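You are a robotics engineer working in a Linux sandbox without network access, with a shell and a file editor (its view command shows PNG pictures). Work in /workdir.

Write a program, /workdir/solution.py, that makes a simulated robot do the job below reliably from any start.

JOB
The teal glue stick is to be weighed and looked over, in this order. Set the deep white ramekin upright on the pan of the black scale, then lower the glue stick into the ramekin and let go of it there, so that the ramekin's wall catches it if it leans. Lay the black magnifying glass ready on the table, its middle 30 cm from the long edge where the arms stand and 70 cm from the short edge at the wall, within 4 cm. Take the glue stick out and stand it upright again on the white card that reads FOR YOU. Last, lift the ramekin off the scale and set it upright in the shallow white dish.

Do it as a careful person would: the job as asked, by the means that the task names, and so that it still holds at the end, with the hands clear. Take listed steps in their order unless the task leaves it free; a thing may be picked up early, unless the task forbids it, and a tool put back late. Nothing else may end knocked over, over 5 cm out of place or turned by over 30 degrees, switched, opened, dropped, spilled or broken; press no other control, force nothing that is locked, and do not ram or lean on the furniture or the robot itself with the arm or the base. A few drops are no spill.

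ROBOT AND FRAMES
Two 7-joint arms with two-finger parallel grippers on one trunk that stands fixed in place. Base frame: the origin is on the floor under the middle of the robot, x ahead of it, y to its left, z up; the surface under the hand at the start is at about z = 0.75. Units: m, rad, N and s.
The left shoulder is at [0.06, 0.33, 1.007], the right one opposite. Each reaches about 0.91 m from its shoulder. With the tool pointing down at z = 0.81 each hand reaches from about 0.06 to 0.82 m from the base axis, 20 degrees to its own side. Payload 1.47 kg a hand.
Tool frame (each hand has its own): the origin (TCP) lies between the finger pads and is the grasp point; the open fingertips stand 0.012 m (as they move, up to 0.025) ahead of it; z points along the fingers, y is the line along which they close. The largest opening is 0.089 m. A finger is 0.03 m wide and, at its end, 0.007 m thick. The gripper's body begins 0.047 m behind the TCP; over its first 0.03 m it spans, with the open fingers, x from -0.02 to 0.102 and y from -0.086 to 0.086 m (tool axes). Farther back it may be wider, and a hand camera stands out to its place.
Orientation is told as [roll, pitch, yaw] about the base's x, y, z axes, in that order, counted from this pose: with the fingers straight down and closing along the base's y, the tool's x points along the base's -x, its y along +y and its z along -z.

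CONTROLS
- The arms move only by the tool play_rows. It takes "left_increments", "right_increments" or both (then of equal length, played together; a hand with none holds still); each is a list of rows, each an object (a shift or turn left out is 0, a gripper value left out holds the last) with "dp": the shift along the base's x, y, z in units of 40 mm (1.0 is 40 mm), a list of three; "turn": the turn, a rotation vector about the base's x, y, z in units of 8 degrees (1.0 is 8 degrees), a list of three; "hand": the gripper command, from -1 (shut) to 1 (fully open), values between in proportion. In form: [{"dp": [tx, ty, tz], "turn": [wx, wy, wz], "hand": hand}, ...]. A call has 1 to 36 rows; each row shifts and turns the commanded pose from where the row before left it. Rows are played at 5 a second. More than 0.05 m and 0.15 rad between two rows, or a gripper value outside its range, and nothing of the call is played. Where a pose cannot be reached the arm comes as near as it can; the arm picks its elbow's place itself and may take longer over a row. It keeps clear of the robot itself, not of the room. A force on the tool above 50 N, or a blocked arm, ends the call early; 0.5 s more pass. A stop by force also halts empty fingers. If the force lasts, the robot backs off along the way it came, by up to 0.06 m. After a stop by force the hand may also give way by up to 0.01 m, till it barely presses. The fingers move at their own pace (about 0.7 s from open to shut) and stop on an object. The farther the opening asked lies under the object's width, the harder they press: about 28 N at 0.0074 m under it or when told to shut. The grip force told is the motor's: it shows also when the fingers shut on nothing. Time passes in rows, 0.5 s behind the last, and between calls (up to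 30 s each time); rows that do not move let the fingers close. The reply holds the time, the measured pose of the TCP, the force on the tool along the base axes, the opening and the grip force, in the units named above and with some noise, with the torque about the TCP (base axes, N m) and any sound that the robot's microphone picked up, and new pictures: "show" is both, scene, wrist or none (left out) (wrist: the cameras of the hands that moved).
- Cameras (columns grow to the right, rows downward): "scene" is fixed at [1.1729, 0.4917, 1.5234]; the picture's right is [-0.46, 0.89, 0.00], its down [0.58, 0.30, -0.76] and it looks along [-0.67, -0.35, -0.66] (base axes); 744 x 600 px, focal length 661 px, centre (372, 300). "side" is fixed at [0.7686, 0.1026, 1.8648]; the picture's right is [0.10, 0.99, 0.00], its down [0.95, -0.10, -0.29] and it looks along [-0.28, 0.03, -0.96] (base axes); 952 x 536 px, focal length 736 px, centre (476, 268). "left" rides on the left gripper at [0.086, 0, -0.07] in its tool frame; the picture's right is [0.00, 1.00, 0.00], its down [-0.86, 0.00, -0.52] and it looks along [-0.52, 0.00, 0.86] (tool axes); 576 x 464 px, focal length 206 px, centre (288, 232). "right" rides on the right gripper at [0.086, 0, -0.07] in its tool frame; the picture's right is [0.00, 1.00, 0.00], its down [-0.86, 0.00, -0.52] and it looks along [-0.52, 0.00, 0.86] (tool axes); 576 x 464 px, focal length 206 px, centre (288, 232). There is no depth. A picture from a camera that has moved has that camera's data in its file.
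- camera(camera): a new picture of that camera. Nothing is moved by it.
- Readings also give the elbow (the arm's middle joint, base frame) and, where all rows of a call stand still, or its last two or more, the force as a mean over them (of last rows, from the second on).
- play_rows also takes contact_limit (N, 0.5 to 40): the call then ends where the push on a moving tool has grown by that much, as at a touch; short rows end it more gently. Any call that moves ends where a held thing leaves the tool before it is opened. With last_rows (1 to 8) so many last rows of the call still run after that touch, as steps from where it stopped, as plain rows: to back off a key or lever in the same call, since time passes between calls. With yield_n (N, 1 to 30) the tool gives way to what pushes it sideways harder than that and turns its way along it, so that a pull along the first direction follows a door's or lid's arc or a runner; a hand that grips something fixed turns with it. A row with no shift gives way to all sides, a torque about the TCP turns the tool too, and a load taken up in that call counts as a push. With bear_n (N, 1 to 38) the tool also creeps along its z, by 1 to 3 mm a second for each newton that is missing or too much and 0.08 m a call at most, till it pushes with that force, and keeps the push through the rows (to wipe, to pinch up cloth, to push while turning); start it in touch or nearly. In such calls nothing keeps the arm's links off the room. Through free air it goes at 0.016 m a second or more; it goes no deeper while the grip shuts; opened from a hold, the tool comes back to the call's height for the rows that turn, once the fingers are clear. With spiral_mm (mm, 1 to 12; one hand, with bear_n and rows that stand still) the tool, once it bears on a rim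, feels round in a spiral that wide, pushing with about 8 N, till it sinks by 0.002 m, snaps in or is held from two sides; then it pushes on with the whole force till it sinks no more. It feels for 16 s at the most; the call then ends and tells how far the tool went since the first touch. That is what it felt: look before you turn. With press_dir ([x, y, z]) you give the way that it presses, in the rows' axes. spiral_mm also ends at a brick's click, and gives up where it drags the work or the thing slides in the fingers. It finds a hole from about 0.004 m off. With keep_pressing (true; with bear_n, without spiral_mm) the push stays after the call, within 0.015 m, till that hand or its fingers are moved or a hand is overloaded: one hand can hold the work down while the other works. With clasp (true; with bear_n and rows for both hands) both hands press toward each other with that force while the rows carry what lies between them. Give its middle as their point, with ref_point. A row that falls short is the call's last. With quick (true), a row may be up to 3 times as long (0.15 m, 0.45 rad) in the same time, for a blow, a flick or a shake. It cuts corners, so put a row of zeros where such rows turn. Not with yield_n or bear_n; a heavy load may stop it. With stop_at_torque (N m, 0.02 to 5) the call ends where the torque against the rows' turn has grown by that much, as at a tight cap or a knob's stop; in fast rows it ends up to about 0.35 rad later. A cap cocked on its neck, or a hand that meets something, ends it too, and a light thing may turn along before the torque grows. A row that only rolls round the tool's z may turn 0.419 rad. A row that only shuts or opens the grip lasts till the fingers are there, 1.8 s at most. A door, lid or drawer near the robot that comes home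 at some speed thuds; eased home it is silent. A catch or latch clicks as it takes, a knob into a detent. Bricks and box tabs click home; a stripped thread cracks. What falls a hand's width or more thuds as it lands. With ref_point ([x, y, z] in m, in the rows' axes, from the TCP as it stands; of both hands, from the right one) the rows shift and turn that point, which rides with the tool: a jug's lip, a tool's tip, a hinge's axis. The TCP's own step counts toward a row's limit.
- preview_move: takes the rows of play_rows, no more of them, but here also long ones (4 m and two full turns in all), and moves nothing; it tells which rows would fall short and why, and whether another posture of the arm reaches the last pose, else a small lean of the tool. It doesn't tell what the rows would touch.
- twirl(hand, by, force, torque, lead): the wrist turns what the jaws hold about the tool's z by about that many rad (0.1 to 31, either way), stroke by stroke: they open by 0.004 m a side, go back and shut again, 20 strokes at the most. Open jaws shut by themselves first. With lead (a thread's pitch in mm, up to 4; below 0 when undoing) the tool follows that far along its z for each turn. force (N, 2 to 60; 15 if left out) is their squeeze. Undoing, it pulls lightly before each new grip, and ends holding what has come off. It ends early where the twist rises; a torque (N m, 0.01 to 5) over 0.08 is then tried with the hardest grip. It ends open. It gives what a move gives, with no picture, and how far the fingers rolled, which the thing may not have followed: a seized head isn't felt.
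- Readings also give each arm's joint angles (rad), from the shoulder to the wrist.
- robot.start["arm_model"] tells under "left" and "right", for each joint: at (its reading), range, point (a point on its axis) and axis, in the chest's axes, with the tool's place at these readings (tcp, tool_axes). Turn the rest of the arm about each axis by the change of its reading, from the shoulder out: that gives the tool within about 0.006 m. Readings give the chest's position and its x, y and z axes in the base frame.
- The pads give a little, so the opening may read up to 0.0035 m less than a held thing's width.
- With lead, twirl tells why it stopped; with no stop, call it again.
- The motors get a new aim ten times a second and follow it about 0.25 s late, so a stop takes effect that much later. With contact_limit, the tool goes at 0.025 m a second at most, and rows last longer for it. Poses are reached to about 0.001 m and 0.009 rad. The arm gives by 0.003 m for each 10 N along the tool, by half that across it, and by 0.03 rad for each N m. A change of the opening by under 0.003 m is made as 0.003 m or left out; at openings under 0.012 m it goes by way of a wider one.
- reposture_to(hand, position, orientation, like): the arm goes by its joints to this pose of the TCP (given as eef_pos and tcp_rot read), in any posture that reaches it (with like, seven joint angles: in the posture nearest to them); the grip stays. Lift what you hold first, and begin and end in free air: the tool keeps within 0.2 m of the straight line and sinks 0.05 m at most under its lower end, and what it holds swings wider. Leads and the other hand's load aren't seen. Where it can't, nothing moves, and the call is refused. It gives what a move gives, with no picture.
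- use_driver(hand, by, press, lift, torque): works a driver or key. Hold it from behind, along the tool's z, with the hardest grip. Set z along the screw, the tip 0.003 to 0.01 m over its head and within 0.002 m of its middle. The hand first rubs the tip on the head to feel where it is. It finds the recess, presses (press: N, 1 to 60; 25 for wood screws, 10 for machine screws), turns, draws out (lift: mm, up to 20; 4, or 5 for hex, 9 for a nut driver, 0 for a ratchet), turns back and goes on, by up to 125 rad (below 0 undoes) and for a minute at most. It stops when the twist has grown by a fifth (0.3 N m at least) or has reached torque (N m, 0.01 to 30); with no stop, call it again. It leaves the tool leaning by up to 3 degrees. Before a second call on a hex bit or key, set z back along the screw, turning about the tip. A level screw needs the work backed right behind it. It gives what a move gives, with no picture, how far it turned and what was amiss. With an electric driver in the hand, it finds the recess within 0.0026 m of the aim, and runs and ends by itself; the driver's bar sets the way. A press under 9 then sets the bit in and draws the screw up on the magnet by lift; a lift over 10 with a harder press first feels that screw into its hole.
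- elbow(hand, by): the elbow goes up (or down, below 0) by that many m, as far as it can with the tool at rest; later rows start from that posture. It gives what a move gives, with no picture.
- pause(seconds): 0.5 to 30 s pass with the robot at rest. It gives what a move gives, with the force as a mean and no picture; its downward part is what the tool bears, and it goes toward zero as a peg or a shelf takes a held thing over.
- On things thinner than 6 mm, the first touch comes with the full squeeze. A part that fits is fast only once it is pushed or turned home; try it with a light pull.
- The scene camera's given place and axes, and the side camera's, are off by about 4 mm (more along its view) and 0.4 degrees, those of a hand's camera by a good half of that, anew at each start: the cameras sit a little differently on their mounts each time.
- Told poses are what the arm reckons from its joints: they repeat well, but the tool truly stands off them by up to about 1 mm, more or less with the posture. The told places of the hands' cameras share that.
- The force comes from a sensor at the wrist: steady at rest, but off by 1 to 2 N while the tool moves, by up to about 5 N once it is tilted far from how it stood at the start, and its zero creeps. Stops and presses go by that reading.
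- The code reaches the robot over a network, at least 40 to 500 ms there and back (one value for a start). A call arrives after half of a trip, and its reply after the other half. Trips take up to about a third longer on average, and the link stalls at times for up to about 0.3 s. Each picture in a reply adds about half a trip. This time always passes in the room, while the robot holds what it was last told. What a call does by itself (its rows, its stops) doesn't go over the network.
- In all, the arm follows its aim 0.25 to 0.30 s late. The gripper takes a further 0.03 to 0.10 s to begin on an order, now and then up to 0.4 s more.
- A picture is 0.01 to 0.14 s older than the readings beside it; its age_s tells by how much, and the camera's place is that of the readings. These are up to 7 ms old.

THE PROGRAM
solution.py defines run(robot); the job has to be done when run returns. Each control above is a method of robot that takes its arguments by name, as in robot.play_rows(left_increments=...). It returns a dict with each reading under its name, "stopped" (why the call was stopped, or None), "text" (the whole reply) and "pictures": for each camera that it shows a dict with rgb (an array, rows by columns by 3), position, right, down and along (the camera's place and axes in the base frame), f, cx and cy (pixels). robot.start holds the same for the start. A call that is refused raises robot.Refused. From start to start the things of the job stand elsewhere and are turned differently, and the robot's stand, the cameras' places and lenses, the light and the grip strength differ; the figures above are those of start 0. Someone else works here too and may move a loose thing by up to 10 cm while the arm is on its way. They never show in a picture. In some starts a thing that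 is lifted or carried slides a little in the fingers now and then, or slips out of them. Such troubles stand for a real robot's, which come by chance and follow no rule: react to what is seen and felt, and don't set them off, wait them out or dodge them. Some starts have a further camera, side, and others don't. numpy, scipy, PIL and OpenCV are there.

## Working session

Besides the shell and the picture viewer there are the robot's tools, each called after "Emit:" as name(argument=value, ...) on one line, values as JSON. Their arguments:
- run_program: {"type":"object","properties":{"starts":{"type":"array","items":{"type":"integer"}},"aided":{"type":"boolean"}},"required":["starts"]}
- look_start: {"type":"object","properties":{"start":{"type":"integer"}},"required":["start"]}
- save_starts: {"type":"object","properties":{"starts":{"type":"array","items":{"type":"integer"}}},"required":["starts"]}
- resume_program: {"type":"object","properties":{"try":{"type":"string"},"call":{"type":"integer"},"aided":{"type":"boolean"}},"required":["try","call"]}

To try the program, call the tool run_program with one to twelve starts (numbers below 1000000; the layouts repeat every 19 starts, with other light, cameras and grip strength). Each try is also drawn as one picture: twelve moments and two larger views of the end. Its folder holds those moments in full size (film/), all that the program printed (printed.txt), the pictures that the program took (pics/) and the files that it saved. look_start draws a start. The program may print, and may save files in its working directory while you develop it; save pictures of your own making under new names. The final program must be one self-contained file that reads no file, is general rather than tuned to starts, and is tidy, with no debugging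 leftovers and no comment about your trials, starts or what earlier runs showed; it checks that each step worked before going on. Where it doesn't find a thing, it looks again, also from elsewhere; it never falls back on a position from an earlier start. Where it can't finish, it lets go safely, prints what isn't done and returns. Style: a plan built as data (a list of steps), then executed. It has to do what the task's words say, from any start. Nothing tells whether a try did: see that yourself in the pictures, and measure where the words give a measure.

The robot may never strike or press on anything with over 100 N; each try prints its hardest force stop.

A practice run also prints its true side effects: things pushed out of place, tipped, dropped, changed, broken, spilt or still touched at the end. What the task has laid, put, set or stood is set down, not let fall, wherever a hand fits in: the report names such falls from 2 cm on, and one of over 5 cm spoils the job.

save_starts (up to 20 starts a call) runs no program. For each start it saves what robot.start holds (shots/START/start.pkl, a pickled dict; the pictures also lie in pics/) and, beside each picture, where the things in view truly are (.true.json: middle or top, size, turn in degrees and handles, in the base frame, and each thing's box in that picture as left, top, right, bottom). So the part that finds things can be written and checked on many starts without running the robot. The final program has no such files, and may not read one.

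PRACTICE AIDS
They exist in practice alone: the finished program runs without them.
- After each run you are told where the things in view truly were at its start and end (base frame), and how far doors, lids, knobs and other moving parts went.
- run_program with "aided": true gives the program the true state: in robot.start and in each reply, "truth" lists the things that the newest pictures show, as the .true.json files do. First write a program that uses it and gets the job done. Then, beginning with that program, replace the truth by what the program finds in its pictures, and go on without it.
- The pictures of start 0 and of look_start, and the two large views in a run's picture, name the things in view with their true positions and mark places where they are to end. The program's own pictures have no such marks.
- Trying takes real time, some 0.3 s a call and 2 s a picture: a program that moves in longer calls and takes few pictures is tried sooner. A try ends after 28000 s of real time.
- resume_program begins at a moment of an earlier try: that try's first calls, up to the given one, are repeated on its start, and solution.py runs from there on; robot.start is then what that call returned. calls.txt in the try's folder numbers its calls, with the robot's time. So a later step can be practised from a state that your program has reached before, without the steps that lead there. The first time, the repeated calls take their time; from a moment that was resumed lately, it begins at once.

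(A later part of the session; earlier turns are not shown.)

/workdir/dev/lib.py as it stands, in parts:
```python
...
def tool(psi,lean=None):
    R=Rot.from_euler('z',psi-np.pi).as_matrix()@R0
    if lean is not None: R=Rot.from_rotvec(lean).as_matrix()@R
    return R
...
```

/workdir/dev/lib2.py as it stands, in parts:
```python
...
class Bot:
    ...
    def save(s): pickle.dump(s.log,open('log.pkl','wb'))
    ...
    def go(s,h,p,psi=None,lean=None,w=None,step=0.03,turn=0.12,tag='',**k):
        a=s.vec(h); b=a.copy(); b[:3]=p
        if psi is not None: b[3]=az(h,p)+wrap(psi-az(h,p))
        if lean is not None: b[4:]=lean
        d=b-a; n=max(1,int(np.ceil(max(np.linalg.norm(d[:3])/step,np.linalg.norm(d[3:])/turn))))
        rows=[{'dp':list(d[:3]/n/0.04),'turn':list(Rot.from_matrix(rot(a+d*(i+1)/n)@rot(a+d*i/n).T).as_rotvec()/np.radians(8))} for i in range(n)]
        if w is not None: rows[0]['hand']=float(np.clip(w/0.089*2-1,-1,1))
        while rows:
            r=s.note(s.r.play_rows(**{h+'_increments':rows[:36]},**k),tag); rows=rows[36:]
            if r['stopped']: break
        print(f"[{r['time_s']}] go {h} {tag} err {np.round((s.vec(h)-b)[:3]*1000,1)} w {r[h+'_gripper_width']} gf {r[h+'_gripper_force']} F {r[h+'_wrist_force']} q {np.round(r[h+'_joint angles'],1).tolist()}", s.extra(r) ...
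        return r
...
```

```bash
cd /workdir; cat > dev/geo.py <<'E'
import pickle,numpy as np,cv2
from PIL import Image
def proj(p,X):
    d=np.asarray(X)-p['position']; z=d@p['along']
    return np.stack([p['cx']+p['f']*(d@p['right'])/z,p['cy']+p['f']*(d@p['down'])/z],-1)
def rect(p,c,yaw,z,w,h,res=0.0004):
    xs,ys=np.meshgrid(np.arange(-w/2,w/2,res),np.arange(-h/2,h/2,res))
    X=np.stack([c[0]+xs*np.cos(yaw)-ys*np.sin(yaw),c[1]+xs*np.sin(yaw)+ys*np.cos(yaw),0*xs+z],-1)
    uv=proj(p,X).astype(np.float32)-0.5
    im=cv2.remap(p['rgb'],uv[...,0],uv[...,1],cv2.INTER_CUBIC)
    for k in np.arange(-20,21):
        x=int(round((k*0.01+w/2)/res)); y=int(round((k*0.01+h/2)/res))
        if 0<=x<im.shape[1]: im[::4,x]=(0,255,255) if k else (255,0,0)
        if 0<=y<im.shape[0]: im[y,::4]=(0,255,255) if k else (255,0,0)
    return im
def side(p,c,w,h,res=0.0003):
    d=p['position']-c; a=np.arctan2(d[1],d[0])+np.pi/2
    xs,ys=np.meshgrid(np.arange(-w/2,w/2,res),np.arange(h/2,-h/2,-res))
    X=np.stack([c[0]+xs*np.cos(a),c[1]+xs*np.sin(a),c[2]+ys],-1)
    uv=proj(p,X).astype(np.float32)-0.5
    return cv2.remap(p['rgb'],uv[...,0],uv[...,1],cv2.INTER_CUBIC)
if __name__=='__main__':
    ims=[]
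    for s in (1,3):
        L=pickle.load(open(f'runs/006_start{s}/log.pkl','rb'))
        def get(tag,n,k=0):
            d=[d for d in L if d['tag']==tag][k]; t=[t for t in d['truth'] if t['name']==n][0]
            return [p for c,p in d['pictures'].items() if c in('left','right')][0],np.array(t['centre']),np.radians(t['yaw'])
        p,c,y=get('near magnifying glass','magnifying glass'); ims.append(rect(p,c,y,0.759,0.22,0.13))
        p,c,y=get('near bead bowl','bead bowl'); ims.append(rect(p,c,y,0.796,0.13,0.13))
        p,c,y=get('after bead bowl','bead scale'); ims.append(rect(p,c,y,0.768,0.2,0.26,0.0008))
        p,c,y=get('carried bead bowl','bead dish',1); ims.append(rect(p,c,y,0.774,0.13,0.13))
    Image.fromarray(np.vstack([np.hstack([i[:325] for i in ims[:4]]),np.hstack([i[:325] for i in ims[4:]])])).save('dev/t.png')
E
python3 dev/geo.py
```

```text
(no output)
```

View /workdir/dev/t.png

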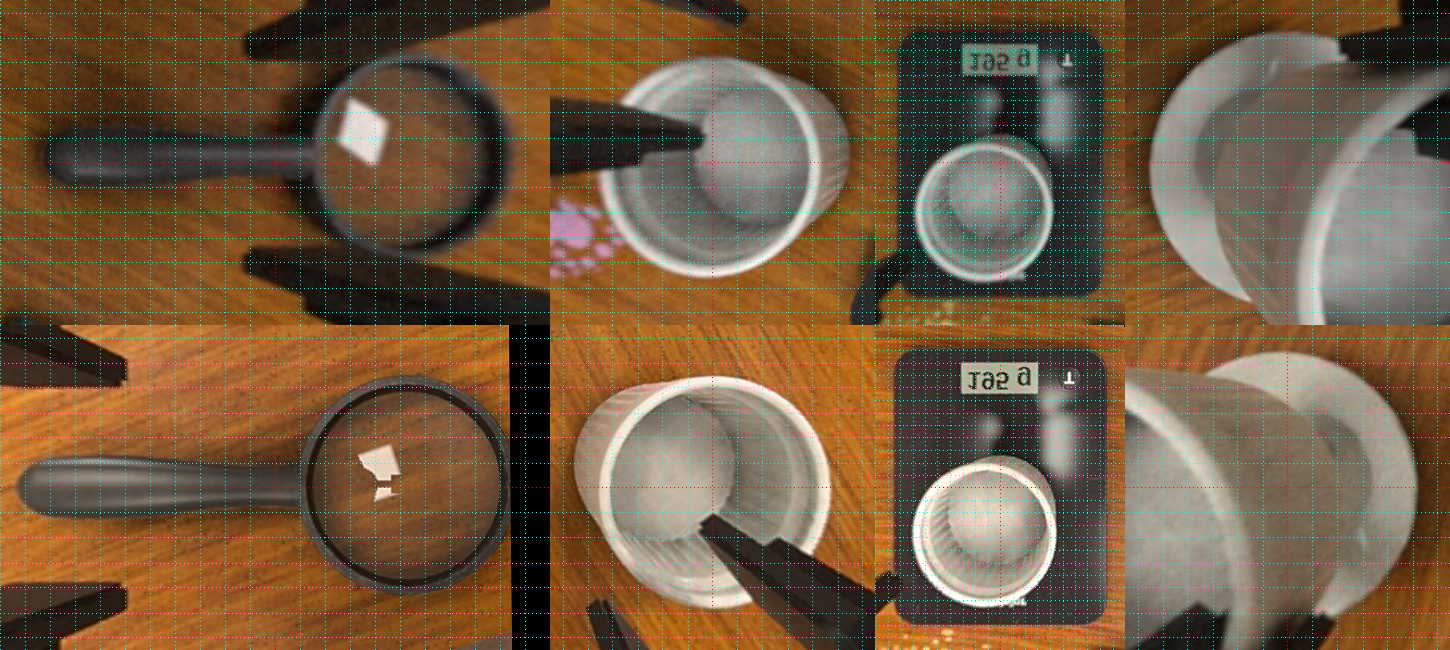

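```bash
cd /workdir; cat > dev/fing.py <<'E'
import pickle,numpy as np,cv2,os
from PIL import Image
ims=[]
def pj(X):
    d=np.array(X)-[0.0856,0,-0.071]; z=d@[-0.5166,0,0.8562]
    return np.stack([288+205.5*d[...,1]/z,232+205.5*(d@[-0.8562,0,-0.5166])/z],-1)
acc=[]
for s in os.listdir('shots'):
    d=pickle.load(open(f'shots/{s}/start.pkl','rb'))
    for c in('left','right'): acc.append(d['pictures'][c]['rgb'])
med=np.median(np.array(acc),0).astype(np.uint8)
d=pickle.load(open('shots/3/start.pkl','rb'))
for im,w in ((med,0.0888),(d['pictures']['right']['rgb'],0.0888),(np.array(Image.open('runs/004_start11/pics/012_left.png').convert('RGB')),0.044)):
    im=(255*(im/255.)**0.6).astype(np.uint8)
    K=5;x0,y0=(345,255) if w>0.08 else (305,245)
    z=cv2.resize(im[y0:y0+130,x0:x0+110],None,fx=K,fy=K,interpolation=cv2.INTER_CUBIC)
    tip=0.012+np.sqrt(0.055**2-(w/2-0.009)**2)-0.042
    P=np.array([[x,y,zz] for x in(-.015,.015) for y in(w/2,w/2+.007) for zz in (tip,tip-0.03)])
    uv=((pj(P)-[x0,y0])*K).astype(int)
    for i in range(8):
        for j in range(i):
            if bin(i^j).count('1')==1: cv2.line(z,tuple(uv[i].tolist()),tuple(uv[j].tolist()),(0,255,0),1)
    ims.append(z)
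Image.fromarray(np.hstack(ims)).save('dev/t.png')
from scipy.spatial.transform import Rotation as Rot
for s in (0,1,2,3):
    d=pickle.load(open(f'shots/{s}/start.pkl','rb')); R=Rot.from_euler('xyz',d['right_tcp_rot']).as_matrix()@np.diag([-1.,1,-1]); p=d['pictures']['right']
    print(np.round(R.T@(p['position']-d['right_eef_pos']),4),np.round(R.T@p['along'],4))
E
python3 dev/fing.py
```

```text
[ 0.0856  0.0003 -0.0714] [-5.166e-01 -5.000e-04  8.562e-01]
[ 0.086  -0.0004 -0.0714] [-0.5168  0.      0.8561]
[ 0.0851  0.0002 -0.0712] [-5.177e-01  3.000e-04  8.556e-01]
[ 0.0854  0.     -0.0709] [-5.166e-01  1.000e-04  8.563e-01]
```

View /workdir/dev/t.png

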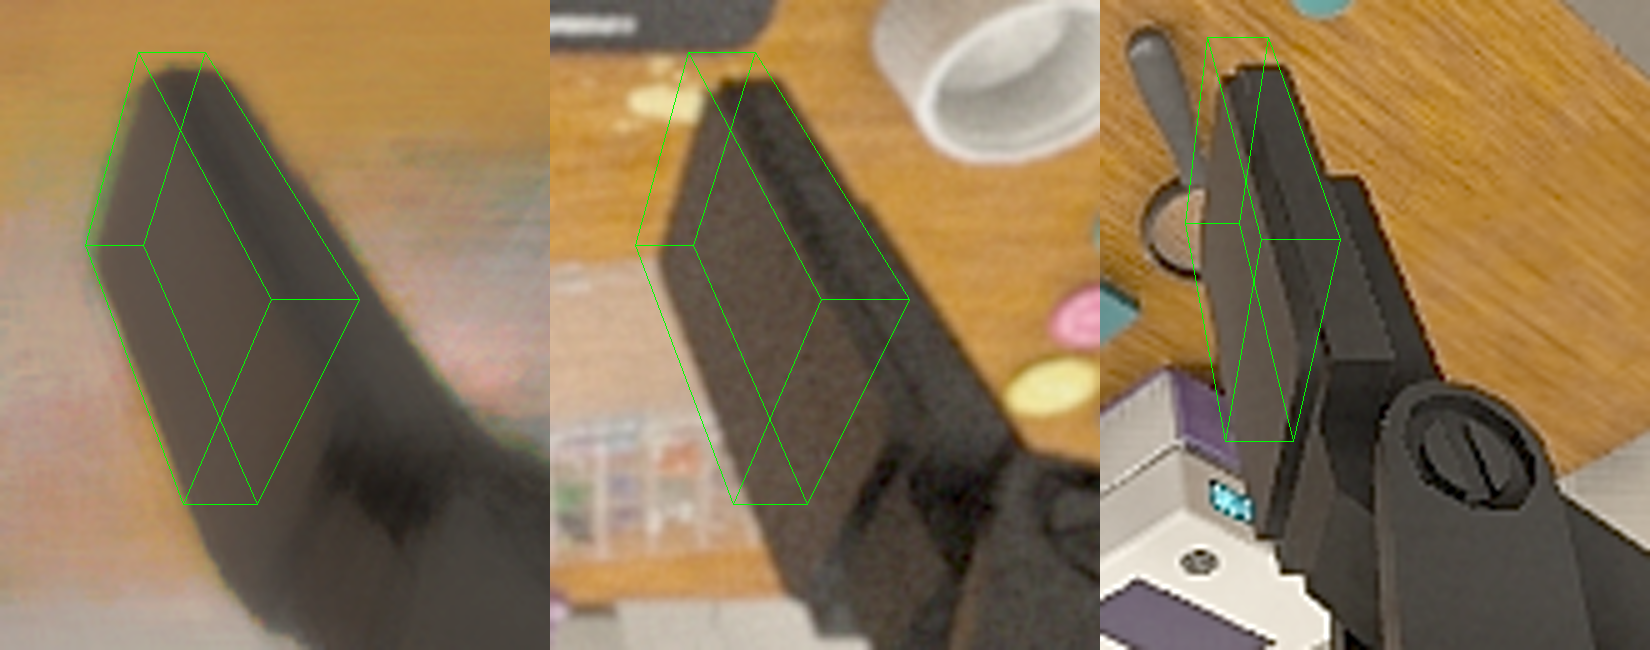

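```bash
cd /workdir; cat > dev/data.py <<'E'
import pickle,json,glob,os,numpy as np
NAMES={'ramekin':'bead bowl','glue':'glue stick','magnifier':'magnifying glass','card':'gift card','dish':'bead dish','scale':'bead scale','table':'craft table'}
def starts():
    for s in sorted(int(x) for x in os.listdir('/workdir/shots')):
        d=pickle.load(open(f'/workdir/shots/{s}/start.pkl','rb')); T={}
        for f in glob.glob(f'/workdir/shots/{s}/pics/*.true.json'):
            for t in json.load(open(f))['things']: T[t['name']]=t
        d['truth']=list(T.values()); yield s,d
def truth(d): return {t['name']:t for t in d['truth']}
E
cat > dev/col.py <<'E'
import sys; sys.path.insert(0,'dev')
from data import *; from geo import proj
import cv2,collections
S=collections.defaultdict(list)
def add(d):
    T=truth(d)
    for cam,p in d['pictures'].items():
        im=cv2.GaussianBlur(p['rgb'].astype(np.float32),(0,0),0.8); r,g,b=im[...,0],im[...,1],im[...,2]
        warm=(r-b)/(r+b+12); ref=np.median(r[(warm>0.45)])
        def at(n,X):
            if (np.asarray(X)-p['position'])@p['along']<0.03: return
            u,v=proj(p,X).astype(int)
            if 0<=u<im.shape[1] and 0<=v<(im.shape[0] if cam in('scene','side') else 250):
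                R,G,B=im[v,u]; S[n].append([(R-B)/(R+B+12),(R+G+B)/3/ref,(G-R)/(G+R+12),(G-B)/(G+B+12)])
        def c(n): return np.array(T[n]['centre'])
        def tow(n): e=p['position']-c(n); e[2]=0; return e/np.linalg.norm(e)
        if 'glue stick' in T and abs(p['position']-c('glue stick'))[:2].max()>0.06: at('cap',c('glue stick')+[0,0,0.035]); at('body',c('glue stick')+[0,0,-0.02]+0.012*tow('glue stick'))
        if 'bead bowl' in T: at('ram in',c('bead bowl')+[0,0,0.023]); at('ram wall',c('bead bowl')+0.042*tow('bead bowl'))
        if 'bead dish' in T: at('dish',c('bead dish'))
        if 'gift card' in T: at('card',c('gift card'))
        if 'bead scale' in T: at('scale',c('bead scale')+[0.0,0.06,0.009]); at('wood',c('bead scale')+[0.17,0.0,-0.009]); at('wood',c('bead scale')+[-0.13,0.0,-0.009]); at('wood',c('bead scale')+[-0.14,0.8,-0.009]); at('floor',c('bead scale')+[-0.19,0.3,-0.009]); at('lid',c('bead scale')+[0.3,0.05,0]);at('wall',c('bead scale')+[0,0.85,0.03])
        if 'rubber stamp' in T: at('stamp',c('rubber stamp')+[0,0,0.025])
        if 'magnifying glass' in T: t=T['magnifying glass']; h=np.array(t['handles'][0]); at('handle',h+0.3*(h-c('magnifying glass'))); at('lens',2*c('magnifying glass')-h)
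for s,d in starts(): add(d)
for s in (1,2,3,4):
    for d in pickle.load(open(f'runs/006_start{s}/log.pkl','rb')): add(d)
np.set_printoptions(precision=2,suppress=True,linewidth=200)
print('           warm 5/25/50/75/95               light                          green-red                        green-blue')
for n,v in S.items():
    q=np.percentile(np.array(v),[5,25,50,75,95],axis=0).T
    print(f'{n:9s}',*q,len(v))
E
python3 dev/col.py
```

```text
           warm 5/25/50/75/95               light                          green-red                        green-blue
cap       [-0.33 -0.27 -0.22 -0.18  0.04] [0.38 0.51 0.67 0.8  0.95] [-0.01  0.2   0.24  0.29  0.34] [-0.01  0.    0.02  0.03  0.05] 199
body      [0.02 0.06 0.09 0.12 0.2 ] [0.57 0.68 0.87 1.02 1.18] [-0.08 -0.06 -0.04 -0.02  0.01] [0.03 0.04 0.06 0.07 0.11] 247
ram in    [-0.07  0.03  0.05  0.08  0.11] [0.47 0.77 0.93 1.07 1.16] [-0.04 -0.03 -0.02 -0.01  0.12] [0.01 0.02 0.03 0.05 0.06] 227
ram wall  [0.04 0.07 0.1  0.14 0.2 ] [0.52 0.67 0.83 0.97 1.17] [-0.1  -0.07 -0.04 -0.03 -0.01] [0.02 0.04 0.06 0.07 0.1 ] 276
dish      [-0.    0.02  0.04  0.05  0.09] [1.13 1.33 1.45 1.52 1.6 ] [-0.03 -0.02 -0.01 -0.    0.01] [-0.    0.01  0.03  0.04  0.06] 218
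card      [-0.01 -0.    0.01  0.03  0.07] [0.93 1.34 1.45 1.53 1.65] [-0.02 -0.01 -0.    0.    0.01] [-0.    0.    0.01  0.02  0.05] 238
scale     [-0.03  0.02  0.04  0.07  0.1 ] [0.25 0.27 0.32 0.93 1.48] [-0.05 -0.04 -0.02 -0.01  0.01] [-0.01  0.    0.02  0.04  0.06] 282
wood      [0.08 0.55 0.62 0.67 0.72] [0.45 0.53 0.6  0.65 0.82] [-0.26 -0.25 -0.23 -0.22 -0.02] [0.05 0.37 0.44 0.51 0.58] 567
floor     [0.06 0.12 0.19 0.24 0.3 ] [0.23 0.36 0.44 0.56 0.87] [-0.16 -0.13 -0.09 -0.05 -0.03] [0.03 0.06 0.1  0.12 0.15] 230
lid       [0.13 0.24 0.25 0.28 0.3 ] [0.78 0.81 0.83 0.87 1.25] [-0.15 -0.14 -0.13 -0.12 -0.08] [0.06 0.12 0.13 0.15 0.16] 161
stamp     [0.24 0.26 0.28 0.31 0.38] [0.76 0.99 1.05 1.12 1.21] [-0.14 -0.13 -0.11 -0.1  -0.08] [0.15 0.16 0.18 0.2  0.25] 115
handle    [0.02 0.05 0.07 0.1  0.25] [0.27 0.36 0.42 0.5  0.66] [-0.13 -0.05 -0.04 -0.02 -0.01] [0.   0.02 0.04 0.05 0.12] 262
lens      [0.26 0.4  0.43 0.46 0.5 ] [0.49 0.57 0.61 0.64 0.74] [-0.22 -0.21 -0.2  -0.18 -0.12] [0.13 0.22 0.25 0.28 0.33] 261
wall      [0.08 0.1  0.12 0.15 0.16] [0.79 0.83 0.89 0.93 1.02] [-0.07 -0.07 -0.05 -0.04 -0.03] [0.04 0.06 0.07 0.08 0.1 ] 77
```

```bash
cd /workdir; cat > dev/percept.py <<'E'
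from dataclasses import dataclass, field
import cv2
import numpy as np
from scipy.spatial.transform import Rotation

TABLE_Z = 0.75
UP = np.array([0.0, 0.0, 1.0])
HANDS = ("left", "right")
FINGERS_DOWN = np.diag([1.0, -1.0, -1.0])
WOOD, WHITE, BLACK, GREY, TEAL = range(5)

def wrap(angle):
    return (angle + np.pi) % (2 * np.pi) - np.pi

def heading(angle):
    angle = np.asarray(angle, float)
    return np.stack([np.cos(angle), np.sin(angle), 0 * angle], -1)

def ramp(value, low, high):
    return np.clip((value - low) / (high - low), 0, 1)

def axes(pose):
    pose = np.asarray(pose, float)
    lean = Rotation.from_rotvec(pose[..., [4, 5, 3]] * [1, 1, 0])
    return (lean * Rotation.from_rotvec(pose[..., 3:4] * UP)).as_matrix()

def pose_from(position, frame):
    hinge = np.cross(UP, frame[:, 2])
    sine = np.linalg.norm(hinge)
    lean = hinge * np.arctan2(sine, frame[2, 2]) / max(sine, 1e-9)
    level = Rotation.from_rotvec(-lean).as_matrix() @ frame
    return np.r_[position, np.arctan2(level[1, 0], level[0, 0]), lean[:2]]

def carry(pose, points):
    pose = np.asarray(pose, float)
    return points @ np.swapaxes(axes(pose), -1, -2) + pose[..., None, :3]

def box(xs, ys, zs):
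    return np.array([[x, y, z] for x in xs for y in ys for z in zs], float)

def circle(radius, z, count=32, centre=0.0):
    return radius * heading(np.arange(count) * 2 * np.pi / count) + [centre, 0, z]

def tip_length(opening):
    return np.sqrt(0.055 ** 2 - (opening / 2 - 0.009) ** 2) - 0.030

def hand_parts(opening):
    """Convex parts of a hand; x to its camera, z from the fingertips to the wrist."""
    half, tip = opening / 2, -tip_length(opening)
    parts = [box((-0.04, 0.04), (-0.055, 0.055), (0.047, 0.092))]
    for side in (1, -1):
        pad = box((-0.016, 0.016), (half, half + 0.008), (tip, tip + 0.04))
        knuckle = box((-0.02, 0.02), (half, half + 0.022), (tip + 0.03, tip + 0.06))
        link = box((-0.02, 0.02), (0.02, half + 0.042), (tip + 0.06, 0.092))
        parts += [np.r_[pad, knuckle[1::2]] * [1, side, 1], np.r_[knuckle, link] * [1, side, 1]]
    return parts

CAMERA_MOUNT = box((0.03, 0.105), (-0.025, 0.025), (0.047, 0.13))
WRIST = box((-0.07, 0.05), (-0.055, 0.055), (0.092, 0.3))

def tool_pose(reading, hand):
    frame = Rotation.from_euler("xyz", reading[hand + "_tcp_rot"]).as_matrix() @ np.diag([-1.0, -1.0, 1.0])
    return pose_from(reading[hand + "_eef_pos"], frame)

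SHOULDER = {"left": np.array([0.06, 0.33, 1.007]), "right": np.array([0.06, -0.33, 1.007])}

def robot_parts(reading, camera):
    parts = []
    ball = 0.1 * np.r_[circle(1, 0, 8), circle(0.7, 0.7, 6), circle(0.7, -0.7, 6), [UP, -UP]]
    for hand in HANDS:
        pose = tool_pose(reading, hand)
        parts += [carry(pose, part) for part in hand_parts(reading[hand + "_gripper_width"])]
        if camera != hand:
            elbow, wrist = np.array(reading[hand + "_elbow"]), carry(pose, 0.27 * UP[None])[0]
            parts += [carry(pose, CAMERA_MOUNT), carry(pose, WRIST), np.r_[elbow + ball, wrist + ball],
                      np.r_[elbow + ball, SHOULDER[hand] + ball]]
    return parts

class View:
    def __init__(self, camera, picture, hiding, shift=0.0):
        self.camera = camera
        self.eye = np.asarray(picture["position"], float) + shift
        self.focal = picture["f"]
        lens = np.array([[picture["f"], 0, picture["cx"] - 0.5], [0, picture["f"], picture["cy"] - 0.5], [0, 0, 1]])
        self.matrix = lens @ np.array([picture["right"], picture["down"], picture["along"]], float)
        r, g, b = cv2.split(cv2.GaussianBlur(picture["rgb"].astype(np.float32), (0, 0), 0.7))
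        warm = (r - b) / (r + b + 12)
        level = np.median(r[warm >= min(0.45, np.percentile(warm, 95))]) + 1
        light = (r + g + b) / 3 / level
        teal = ramp((g - r) / (g + r + 12), 0.06, 0.16)
        grey = ramp(warm, 0.38, 0.2) * (1 - teal)
        wood = ramp(warm, 0.33, 0.45) * ramp((g - b) / (g + b + 12), 0.12, 0.22)
        self.kinds = np.stack([wood, grey * ramp(light, 0.3, 0.5), grey * ramp(light, 0.95, 0.6), grey, teal])
        self.colour = cv2.merge([light, (r - b) / level, 1.5 * (g - r) / level])
        self.clear = cv2.erode(1 - self.cover(hiding), np.ones((3, 3), np.uint8))

    def project(self, points):
        ray = (points - self.eye) @ self.matrix.T
        return ray[..., :2] / np.maximum(ray[..., 2:], 1e-3)

    def cover(self, parts):
        mask = np.zeros(self.colour.shape[:2], np.uint8)
        for part in parts:
            ahead = part[(part - self.eye) @ self.matrix[2] > 0.004]
            if len(ahead) > 2:
                cv2.fillConvexPoly(mask, cv2.convexHull(np.round(self.project(ahead)).astype(np.int32)), 1)
        return mask

def sample(image, pixels, how=cv2.INTER_LINEAR):
    return cv2.remap(image, pixels.astype(np.float32), None, how)

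def edges(kind, near, outward, far=None, far_outward=None, facing=None, inset=0.004):
    """Outline points, one to a row. Where `facing` looks away from the camera, `far` is the outline."""
    near = np.asarray(near, float)
    columns = [near, outward, near if far is None else far, outward if far_outward is None else far_outward,
               outward if facing is None else facing]
    return np.hstack([np.broadcast_to(c, near.shape) for c in columns] + [np.tile([inset, kind], (len(near), 1))])

def cone(kind, foot, rim, count=40, centre=0.0, side=1, **more):
    out = circle(side, 0, count)
    facing = out - side * UP * (rim[0] - foot[0]) / (rim[1] - foot[1])
    return edges(kind, circle(*foot, count, centre), out, circle(*rim, count, centre), facing=facing, **more)

def slab(kind, length, width, low, high, margin, count=10, **more):
    rows = []
    for turn, (reach, span) in enumerate(2 * [(length, width), (width, length)]):
        out, along = heading(turn * np.pi / 2), heading((turn + 1) * np.pi / 2)
        line = out * reach / 2 + np.linspace(-1, 1, count)[:, None] * (span / 2 - margin) * along
        rows.append(edges(kind, line + low * UP, out, line + high * UP, **more))
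    return np.vstack(rows)

G = dict(r=0.0121, cap=0.0545, rt=0.0095, zt=0.0955, rf=0.0115, zf=0.0005, rc=0.0123)
def glue_outline(G=G):
    arc = heading(np.linspace(-0.9, 0.9, 7))
    rows = [edges(WHITE, G['rf'] * arc + G['zf']*UP, arc - UP, -G['rf'] * arc+ G['zf']*UP, -arc - UP, UP, inset=0.003),
            edges(TEAL, G['zt'] * UP - G['rt'] * arc, UP - arc, G['zt'] * UP + G['rt'] * arc, UP + arc, UP),
            edges(TEAL, G['cap'] * UP + G['rc'] * arc, -UP, inset=0.006)]
    for side in (1, -1):
        rows += [edges(WHITE, box([0], [side * G['r']], np.linspace(0.005, 0.048, 8)), [0, side, 0], inset=0.003),
                 edges(TEAL, box([0], [side * G['rc']], np.linspace(0.06, 0.088, 7)), [0, side, 0])]
    return np.vstack(rows)

M = dict(ro=0.0415, ri=0.0365, z0=0.003, z1=0.015, c=0.0535, w0=0.0075, w1=0.0122)
def magnifier_outline(M=M):
    xs = np.linspace(-0.082, 0.004, 10)
    half = np.interp(xs, [-0.095, -0.08, -0.06, -0.015, 0.012], [0.006, M['w1'], M['w1'], M['w0'], M['w0']])
    rows = [cone(BLACK, (M['ro'], M['z0']), (M['ro'], M['z1']), 20, M['c'], inset=0.0025),
            cone(BLACK, (M['ri'], 0.009), (M['ri'], M['z1']), 12, M['c'], side=-1, inset=0.0025),
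            edges(BLACK, box([-0.0945], (-0.003, 0, 0.003), [0.009]), [-1, 0, 0])]
    for side in (1, -1):
        rows.append(edges(BLACK, np.c_[xs, side * half, 0.009 + 0 * xs], [0, side, 0]))
    return np.vstack(rows)

RM = dict(rf=0.040, zf=0.002, rr=0.0448, zr=0.0435, ri=0.0395, zi=0.045)
def ramekin_outline(R=RM):
    return np.vstack([cone(WHITE, (R['rf'], R['zf']), (R['rr'], R['zr']), 48, inset=0.003),
                      edges(WHITE, circle(R['ri'], R['zi'], 12), circle(-1, 0, 12), inset=0.002)])

def table_outline():
    near, end = box([0], np.linspace(-0.03, -1.1, 30), [0]), box(np.linspace(0.03, 0.3, 20), [0], [0])
    return np.vstack([edges(WOOD, near - 0.025 * UP, [-1, 0, 0], near, inset=0.01),
                      edges(WOOD, end, [0, 1, 0], inset=0.01)])

def finger_outline(opening):
    half, tip = opening / 2, -tip_length(opening) + 0.001
    rows = []
    for side in (1, -1):
        rows += [edges(BLACK, box([-0.0145], [side * half], tip + np.linspace(0.003, 0.035, 8)), [0, -side, 0]),
                 edges(BLACK, box(np.linspace(-0.012, 0.01, 6), [side * half], [tip]), [0, -side, 0]),
                 edges(BLACK, box([0.0145], [side * (half + 0.0068)], tip + np.linspace(0.003, 0.015, 6)), [0, side, 0]),
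                 edges(BLACK, box([0.0145], side * (half + np.linspace(0.002, 0.005, 5)), [tip]), [1, 0, -1])]
    return np.vstack(rows)

@dataclass
class Shape:
    outline: np.ndarray
    marks: list
    turns: int = 1
    period: float = 2 * np.pi
    spun: bool = False

SHAPES = {
    "ramekin": Shape(ramekin_outline(), [(WHITE, [0, 0, 0.04]), (WHITE, [0, 0, 0.02])]),
    "dish": Shape(cone(WHITE, (0.0545, 0.022), (0.055, 0.0235)), [(WHITE, [0.035, 0, 0.015]), (WHITE, [-0.035, 0, 0.015])]),
    "card": Shape(slab(WHITE, 0.127, 0.076, 0.001, 0.002, 0.004), [(WHITE, [0.045, 0, 0]), (WHITE, [-0.045, 0, 0])], 24, np.pi),
    "scale": Shape(slab(GREY, 0.22, 0.17, 0.013, 0.018, 0.02), [(GREY, [x, y, 0.018]) for x in (-0.09, 0.09) for y in (-0.065, 0.065)], 36, np.pi),
    "glue": Shape(glue_outline(), [(TEAL, [0, 0, 0.078]), (WHITE, [0, 0, 0.012])], spun=True),
    "magnifier": Shape(magnifier_outline(), [(BLACK, [-0.07, 0, 0.009]), (BLACK, [-0.03, 0, 0.009]), (BLACK, [0.0, 0, 0.009])], 60),
    "table": Shape(table_outline(), []),
}
CHANCE = 0.3

def match(shape, view, poses, reach):
    """For each pose, how well each outline point lies on an edge of its colour, and whether it is in sight."""
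    frames = axes(poses).astype(np.float32)
    eye = np.einsum("ni,nij->nj", view.eye - poses[:, :3], frames)
    if shape.spun:
        spin = Rotation.from_rotvec(np.arctan2(eye[:, 1], eye[:, 0])[:, None] * UP).as_matrix()
        frames, eye = frames @ spin, np.einsum("ni,nij->nj", eye, spin)
    near, near_out, far, far_out, facing, inset, kind = np.split(shape.outline.astype(np.float32), [3, 6, 9, 12, 15, 16], 1)
    front = (eye @ facing.T > (near * facing).sum(1))[..., None]
    lens = np.swapaxes(view.matrix @ frames, 1, 2).astype(np.float32)
    ray = np.where(front, near, far) @ lens + ((poses[:, None, :3] - view.eye) @ view.matrix.T).astype(np.float32)
    push = np.where(front, near_out, far_out) @ lens
    depth = np.maximum(ray[..., 2:], 1e-3)
    pixel = ray[..., :2] / depth
    out = (push[..., :2] - pixel * push[..., 2:]) / depth
    scale = np.linalg.norm(out, axis=-1, keepdims=True) + 1e-6
    outer = pixel + out * np.maximum(reach, 1.3 / scale)
    inner = pixel - out * np.maximum(np.minimum(reach, inset), 1.3 / scale)
    step = np.linalg.norm(sample(view.colour, outer) - sample(view.colour, inner), axis=-1)
    core, own = pixel - out * inset, np.zeros_like(step)
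    for k in np.unique(kind):
        these = kind[:, 0] == k
        own[:, these] = sample(view.kinds[int(k)], core[:, these])
    seen = sample(view.clear, outer, cv2.INTER_NEAREST) * sample(view.clear, inner, cv2.INTER_NEAREST)
    return own * step ** 2 / (step ** 2 + 0.25 ** 2), seen

def score(shape, view, poses, reach):
    good, seen = match(shape, view, poses, reach)
    return ((good - CHANCE) * seen).mean(1)

def refine(shape, view, pose, spread, rounds=12, count=160):
    random = np.random.default_rng(0)
    spread = np.atleast_2d(np.diag(spread) if np.ndim(spread) == 1 else spread)
    mean, root = np.zeros(len(spread)), np.eye(len(spread))
    for reach in np.geomspace(0.005, 0.0007, rounds):
        tries = mean + np.r_[0 * mean[None], random.standard_normal((count, len(mean))) @ root.T]
        value = score(shape, view, pose + tries @ spread, reach) - 0.002 * (tries ** 2).sum(1)
        best = tries[np.argsort(-value)[:count // 8]]
        root = np.linalg.cholesky(0.7 * (best - mean).T @ (best - mean) / len(best) + 0.1 * root @ root.T + 1e-8 * np.eye(len(mean)))
        mean = best.mean(0)
    return pose + mean @ spread

def quality(shape, view, pose):
    good, seen = match(shape, view, pose[None], 0.002)
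    return float((good * seen).sum() / max(seen.sum(), 1)), float(seen.mean())

def calibrate(view, tool, opening):
    shape = Shape(finger_outline(opening), [])
    return tool[:3] - refine(shape, view, tool, np.eye(6)[:3] * 0.003)[:3]

def scan(shape, view, places, turns, keep=3):
    """The best few distinct poses among all places, each tried with every turn."""
    found = []
    for turn in turns:
        frame, alive = axes(np.r_[0, 0, 0, turn]), places
        for kind, point in shape.marks:
            pixel = np.round(view.project(alive + frame @ point)).astype(int)
            inside = ((pixel >= 0) & (pixel < view.clear.shape[::-1])).all(1)
            alive, (u, v) = alive[inside], pixel[inside].T
            alive = alive[(view.kinds[kind, v, u] > 0.4) & (view.clear[v, u] > 0)]
        found.append(np.c_[alive, np.tile(turn, (len(alive), 1))])
    poses = np.vstack(found)
    if not len(poses):
        return []
    for stride, count in ((5, 1500), (1, 1500)):
        rough = Shape(shape.outline[::stride], [], spun=shape.spun)
        value = np.concatenate([score(rough, view, poses[i:i + 8000], 0.005) for i in range(0, len(poses), 8000)])
        poses = poses[np.argsort(-value)[:count]]
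    best = []
    while len(poses) and len(best) < keep:
        best.append(poses[0])
        poses = poses[np.linalg.norm(poses[:, :2] - poses[0, :2], axis=1) > 0.03]
    return best
E
cat > dev/t1.py <<'E'
import sys,time; sys.path.insert(0,'dev')
from data import *; from percept import *
np.set_printoptions(precision=1,suppress=True,linewidth=200)
E=[]
for s,d in starts():
    for h in HANDS:
        v=View(h,d['pictures'][h],[]); t=tool_pose(d,h); sh=calibrate(v,t,d[h+'_gripper_width'])
        q=quality(Shape(finger_outline(d[h+'_gripper_width']),[]),v,t-np.r_[sh,0,0,0])
        E.append(np.r_[axes(t).T@sh*1000,q[0]*100])
E=np.array(E); print(E.mean(0),E.std(0),E.min(0),E.max(0))
from geo import *
ims=[]
for f,i,c in (('runs/006_start1/log.pkl',9,'left'),('runs/006_start3/log.pkl',5,'left'),('runs/006_start3/log.pkl',5,'scene')):
    d=pickle.load(open(f,'rb'))[i]; p=d['pictures'][c]; v=View(c,p,robot_parts(d,c)); im=p['rgb'].copy()
    im[cv2.morphologyEx(v.clear,cv2.MORPH_GRADIENT,np.ones((2,2),np.uint8))>0]=(0,255,0); ims.append(im[:464])
Image.fromarray(np.hstack(ims)).save('dev/t.png')
E
python3 dev/t1.py
```

```text
[-1.1 -0.  -1.4 84.6] [1.9 1.4 2.8 4.7] [-4.8 -3.2 -7.2 72.4] [ 3.9  2.9  6.1 93. ]Traceback (most recent call last):
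  File "/workdir/dev/t1.py", line 14, in <module>
    d=pickle.load(open(f,'rb'))[i]; p=d['pictures'][c]; v=View(c,p,robot_parts(d,c)); im=p['rgb'].copy()
                                      ~~~~~~~~~~~~~^^^
KeyError: 'scene'
```

View /workdir/dev/t.png

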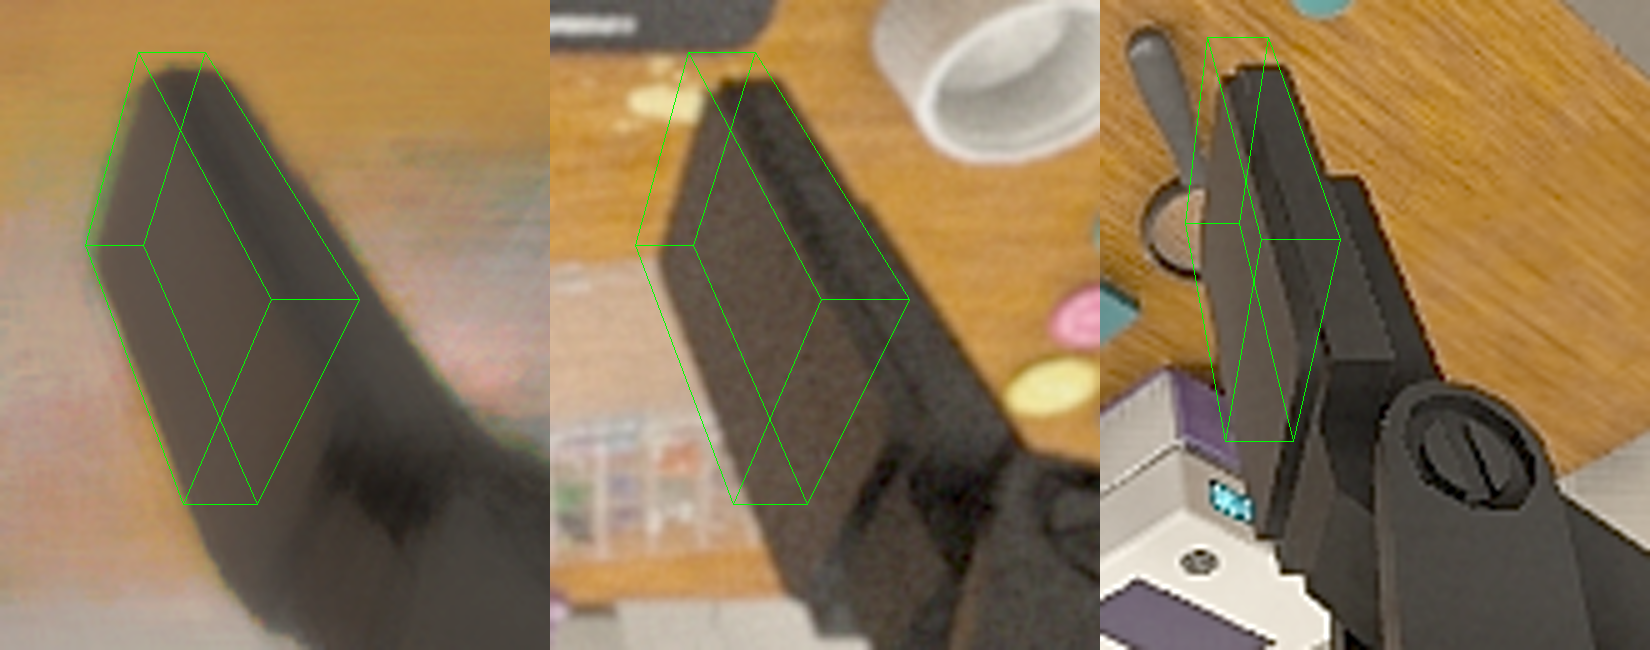

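```bash
cd /workdir; python3 - <<'E'
import re
s=open('dev/percept.py').read()
s=s.replace("half, tip = opening / 2, -tip_length(opening) + 0.001","half, tip = opening / 2, -tip_length(opening) + 0.0024").replace("box([-0.0145], [side * half]","box([-0.0134], [side * half]").replace("box([0.0145], [side * (half + 0.0068)]","box([0.0156], [side * (half + 0.0068)]").replace("box([0.0145], side * (half","box([0.0156], side * (half")
open('dev/percept.py','w').write(s)
E
cat >> dev/data.py <<'E'
def true_pose(T,n):
    t=T[NAMES[n]]
    if n=='table': return np.r_[t['top'][0]-0.52,t['top'][1]+0.85,0.75,0,0,0]
    h={'ramekin':0.023,'glue':0.0485,'magnifier':0.009,'card':0.001,'dish':0.012,'scale':0.009}[n]
    return np.r_[t['centre'][:2],t['centre'][2]-h,np.radians(t['yaw'])+(np.pi/2 if n=='scale' else 0),0,0]
E
cat > dev/t2.py <<'E'
import sys,time; sys.path.insert(0,'dev')
from data import *; from percept import *; import percept as P
from scipy.optimize import minimize
np.set_printoptions(precision=1,suppress=True,linewidth=200)
from PIL import Image
cases={n:[] for n in SHAPES}; ims=[]
for s in (1,2,3,4):
    L=pickle.load(open(f'runs/006_start{s}/log.pkl','rb'))
    sh={}
    for h in HANDS:
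        t=tool_pose(L[0],h); sh[h]=axes(t).T@calibrate(View(h,L[0]['pictures'][h],[]),t,0.0888)
    print(s,sh['left']*1000,sh['right']*1000)
    for i,d in enumerate(L):
        T=truth(d)
        for c,p in d['pictures'].items():
            if c not in HANDS and not (s==3 and d['tag']=='carried glue stick'): continue
            v=View(c,p,robot_parts(d,c),axes(tool_pose(d,c))@sh[c] if c in HANDS else 0)
            if s==3 and d['tag']=='carried glue stick':
                im=p['rgb'].copy(); im[cv2.morphologyEx(v.clear,cv2.MORPH_GRADIENT,np.ones((2,2),np.uint8))>0]=(0,255,0); ims.append(im[:464])
            if c not in HANDS: continue
            v.kinds=v.kinds.astype(np.float32)
            for n in ('ramekin','glue','magnifier','dish','card','scale'):
                if NAMES[n] not in T or T[NAMES[n]]['tilt']>1: continue
                tp=true_pose(T,n)
                if np.linalg.norm(tp[:3]-v.eye)>0.3: continue
                if quality(SHAPES[n],v,tp)[1]<0.5: continue
                f=refine(SHAPES[n],v,tp,np.eye(6)[:4 if SHAPES[n].turns>1 else 3]*np.array([.003,.003,.003,.05,0,0]))
                cases[n].append((v if n in('ramekin','glue','magnifier') and d['tag'].split()[-1][:3] in('bow','sti','gla') and (i+s)%2 else None,tp,f,quality(SHAPES[n],v,f),axes(tool_pose(d,c)).T@(f-tp)[:3]*1000,d['tag']))
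Image.fromarray(np.hstack(ims[:3])).save('dev/t.png')
for n,C in cases.items():
    if not C: continue
    e=np.array([c[4] for c in C]); q=np.array([c[3][0] for c in C])
    print(n,len(C),'mean',e.mean(0),'std',e.std(0),'max',abs(e).max(0),'q',np.percentile(q*100,[0,10,50,100]))
for n,fn,D in (('glue',glue_outline,P.G),('ramekin',ramekin_outline,P.RM),('magnifier',magnifier_outline,P.M)):
    C=[c for c in cases[n] if c[0] is not None]; K=list(D); rng=np.random.default_rng(0); J=rng.normal(size=(40,3))*0.0008
    def cost(x):
        sp=Shape(fn(dict(zip(K,x/1000))),[],spun=n=='glue')
        return -np.mean([score(sp,c[0],c[1]+np.c_[J,np.zeros((40,3))],0.0007).max() for c in C])
    x0=np.array([D[k] for k in K])*1000
    r=minimize(cost,x0,method='Nelder-Mead',options=dict(initial_simplex=np.vstack([x0,x0+np.eye(len(K))*1.0]),maxfev=250))
    print(n,len(C),dict(zip(K,np.round(r.x,1).tolist())),cost(x0),r.fun)
E
time python3 dev/t2.py
```

```text
1 [ 2.7 -2.2  4.4] [-1.3  2.7 -0.7]
2 [ 0.3 -0.4  0.5] [3.1 1.4 5.4]
3 [-0.3  1.1 -2.8] [ 1.1  1.1 -1. ]
4 [-2.3 -1.6 -0.4] [ 1.8 -0.2  3.6]
ramekin 76 mean [ 2.7 -0.1  5.1] std [1.5 2.5 1.8] max [ 5.3 11.5  8.3] q [57.4 63.6 75.6 89.6]
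dish 18 mean [-0.7  0.1  0.4] std [0.8 1.3 2.7] max [1.8 3.4 5.5] q [59.2 59.5 62.8 95.7]
card 12 mean [-0.1  0.1  1.8] std [0.5 0.6 1.1] max [0.9 1.4 4.1] q [81.4 81.9 88.1 93.2]
scale 53 mean [-0.7  0.2 -1.9] std [0.9 0.9 0.9] max [2.8 5.4 3.3] q [63.8 72.7 81.  86.6]
glue 55 mean [-3.  0.  2.] std [2.9 1.  3.6] max [9.5 2.8 9.5] q [43.6 50.7 62.1 85.7]
magnifier 32 mean [ 0.5 -0.7 -2.2] std [1.7 2.6 1.6] max [4.5 6.9 4.8] q [34.  48.7 58.8 79.4]
glue 27 {'r': 12.7, 'cap': 59.1, 'rt': 11.4, 'zt': 95.8, 'rf': 11.6, 'zf': -0.5, 'rc': 11.7} -0.17804289 -0.2855803668498993
ramekin 36 {'rf': 41.9, 'zf': -1.8, 'rr': 44.9, 'zr': 45.6, 'ri': 40.6, 'zi': 45.5} -0.16090408 -0.29799291491508484
magnifier 15 {'ro': 42.0, 'ri': 36.1, 'z0': 9.3, 'z1': 11.0, 'c': 53.0, 'w0': 8.6, 'w1': 13.4} -0.076613314 -0.17202404141426086
real	0m18.381s
user	0m17.825s
sys	0m0.631s
```

View /workdir/dev/t.png

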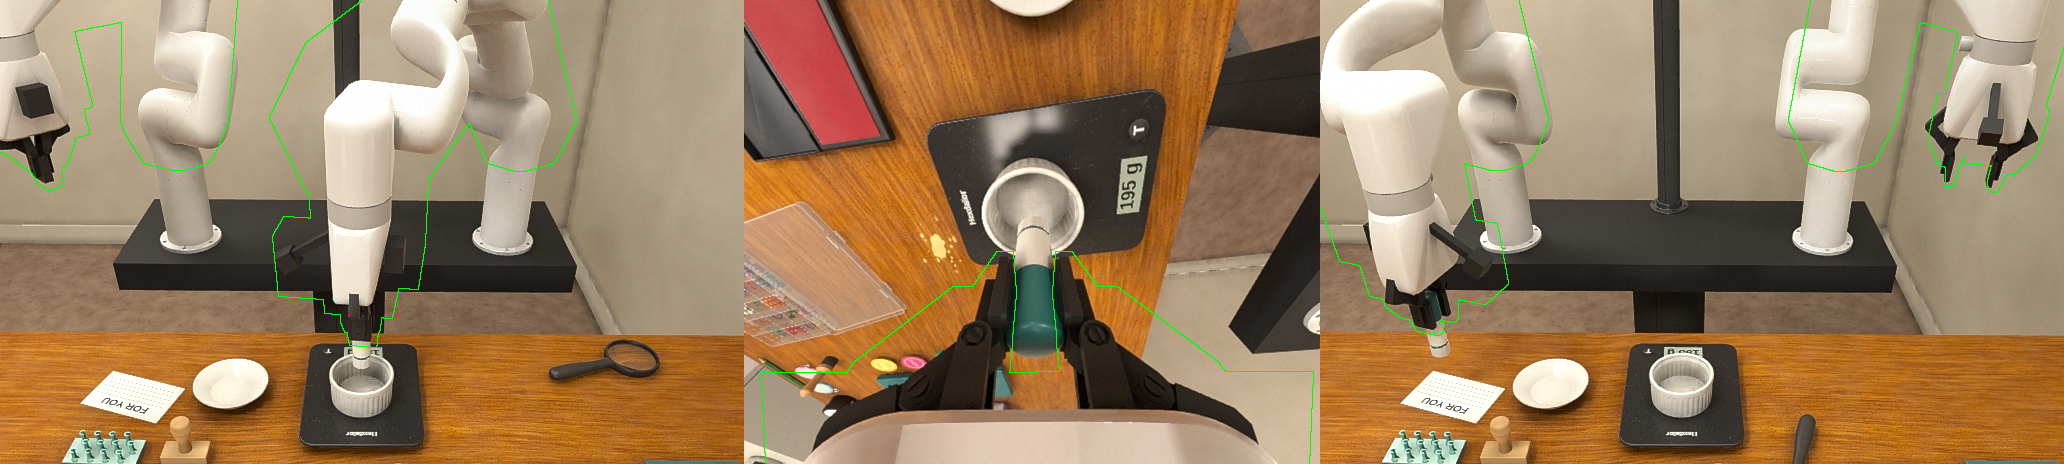

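```bash
cd /workdir; python3 - <<'E'
import re
s=open('dev/percept.py').read()
s=re.sub(r"\nG = dict\(.*\)","\nG = dict(r=0.0125, cap=0.059, rt=0.011, zt=0.096, rf=0.012, zf=0.0, rc=0.0119)",s)
s=s.replace("np.linspace(0.005, 0.048, 8)","np.linspace(0.005, 0.053, 8)").replace("np.linspace(0.06, 0.088, 7)","np.linspace(0.064, 0.09, 7)")
s=re.sub(r"\nRM = dict\(.*\)","\nRM = dict(rf=0.0428, zf=0.001, rr=0.045, zr=0.045, ri=0.0405, zi=0.0455)",s)
s=re.sub(r"\nM = dict\(.*\)","\nM = dict(ro=0.0418, ri=0.0362, z0=0.005, z1=0.013, c=0.053, w0=0.008, w1=0.0128)",s)
s=s.replace("0.013, 0.018, 0.02)","0.015, 0.017, 0.02)")
open('dev/percept.py','w').write(s)
E
cat > dev/draw.py <<'E'
from percept import *
def overlay(shape,view,pose,rgb,size=330):
    F=axes(pose); eye=F.T@(view.eye-pose[:3])
    if shape.spun:
        S=Rotation.from_rotvec(np.arctan2(eye[1],eye[0])*UP).as_matrix(); F=F@S; eye=S.T@eye
    o=shape.outline; front=(o[:,12:15]@eye>(o[:,:3]*o[:,12:15]).sum(1))[:,None]
    uv=view.project(np.where(front,o[:,:3],o[:,6:9])@F.T+pose[:3]); g,seen=match(shape,view,pose[None],0.001)
    c=(uv.min(0)+uv.max(0))/2; w=(uv.max(0)-uv.min(0)).max()*1.25; K=size/w
    A=np.array([[K,0,size/2-K*c[0]],[0,K,size/2-K*c[1]]]); im=cv2.warpAffine(rgb,A,(size,size),flags=cv2.INTER_CUBIC)
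    for p,a,b in zip(uv,g[0],seen[0]): cv2.circle(im,tuple(np.round(A@np.r_[p,1]).astype(int).tolist()),2,((0,255,0) if a>0.4 else (255,0,0)) if b else (0,0,255),-1)
    return im
def sheet(ims,cols,out='/workdir/dev/t.png'):
    from PIL import Image
    while len(ims)%cols: ims.append(0*ims[0])
    Image.fromarray(np.vstack([np.hstack(ims[i:i+cols]) for i in range(0,len(ims),cols)])).save(out)
E
cat > dev/t3.py <<'E'
import sys,time; sys.path.insert(0,'dev')
from data import *; from draw import *
ims=[]
for s in (1,3):
    L=pickle.load(open(f'runs/006_start{s}/log.pkl','rb')); sh={}
    for h in HANDS:
        t=tool_pose(L[0],h); sh[h]=axes(t).T@calibrate(View(h,L[0]['pictures'][h],[]),t,0.0888)
    for tag,n,k in (('near bead bowl','ramekin',0),('lifted bead bowl','ramekin',0),('near glue stick','glue',0),('lifted glue stick','glue',0),('near glue stick','glue',1),('near magnifying glass','magnifier',0)):
        d=[d for d in L if d['tag']==tag][k]; c=[c for c in d['pictures'] if c in HANDS][0]; p=d['pictures'][c]
        v=View(c,p,robot_parts(d,c),axes(tool_pose(d,c))@sh[c]); ims.append(overlay(SHAPES[n],v,true_pose(truth(d),n),p['rgb']))
sheet(ims,6)
E
python3 dev/t2.py | tail -9; python3 dev/t3.py
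```

```text
ramekin 76 mean [0.2 0.5 1.4] std [1.8 2.1 1.5] max [ 9.1 11.7  9.4] q [60.5 66.4 76.  91.4]
dish 18 mean [-0.7  0.1  0.4] std [0.8 1.3 2.7] max [1.8 3.4 5.5] q [59.2 59.5 62.8 95.7]
card 12 mean [-0.1  0.1  1.8] std [0.5 0.6 1.1] max [0.9 1.4 4.1] q [81.4 81.9 88.1 93.2]
scale 53 mean [-0.7  0.2 -0.9] std [0.8 0.6 0.9] max [2.8 2.2 2.5] q [63.8 72.8 80.8 86.6]
glue 49 mean [-0.1  0.1  1.7] std [1.  0.7 1.6] max [2.5 1.5 5.3] q [45.2 52.5 64.4 89.9]
magnifier 32 mean [ 0.  -0.8 -1.3] std [1.  1.7 1.3] max [2.6 6.3 3.6] q [36.1 50.8 63.6 80.1]
glue 25 {'r': 12.6, 'cap': 59.5, 'rt': 11.1, 'zt': 96.2, 'rf': 11.9, 'zf': 0.6, 'rc': 11.8} -0.27828425 -0.2830251455307007
ramekin 36 {'rf': 42.6, 'zf': 1.1, 'rr': 44.9, 'zr': 45.9, 'ri': 40.7, 'zi': 45.6} -0.2970025 -0.30359306931495667
magnifier 15 {'ro': 41.8, 'ri': 36.1, 'z0': 6.0, 'z1': 11.2, 'c': 53.0, 'w0': 8.6, 'w1': 13.4} -0.13553654 -0.16985636949539185
```

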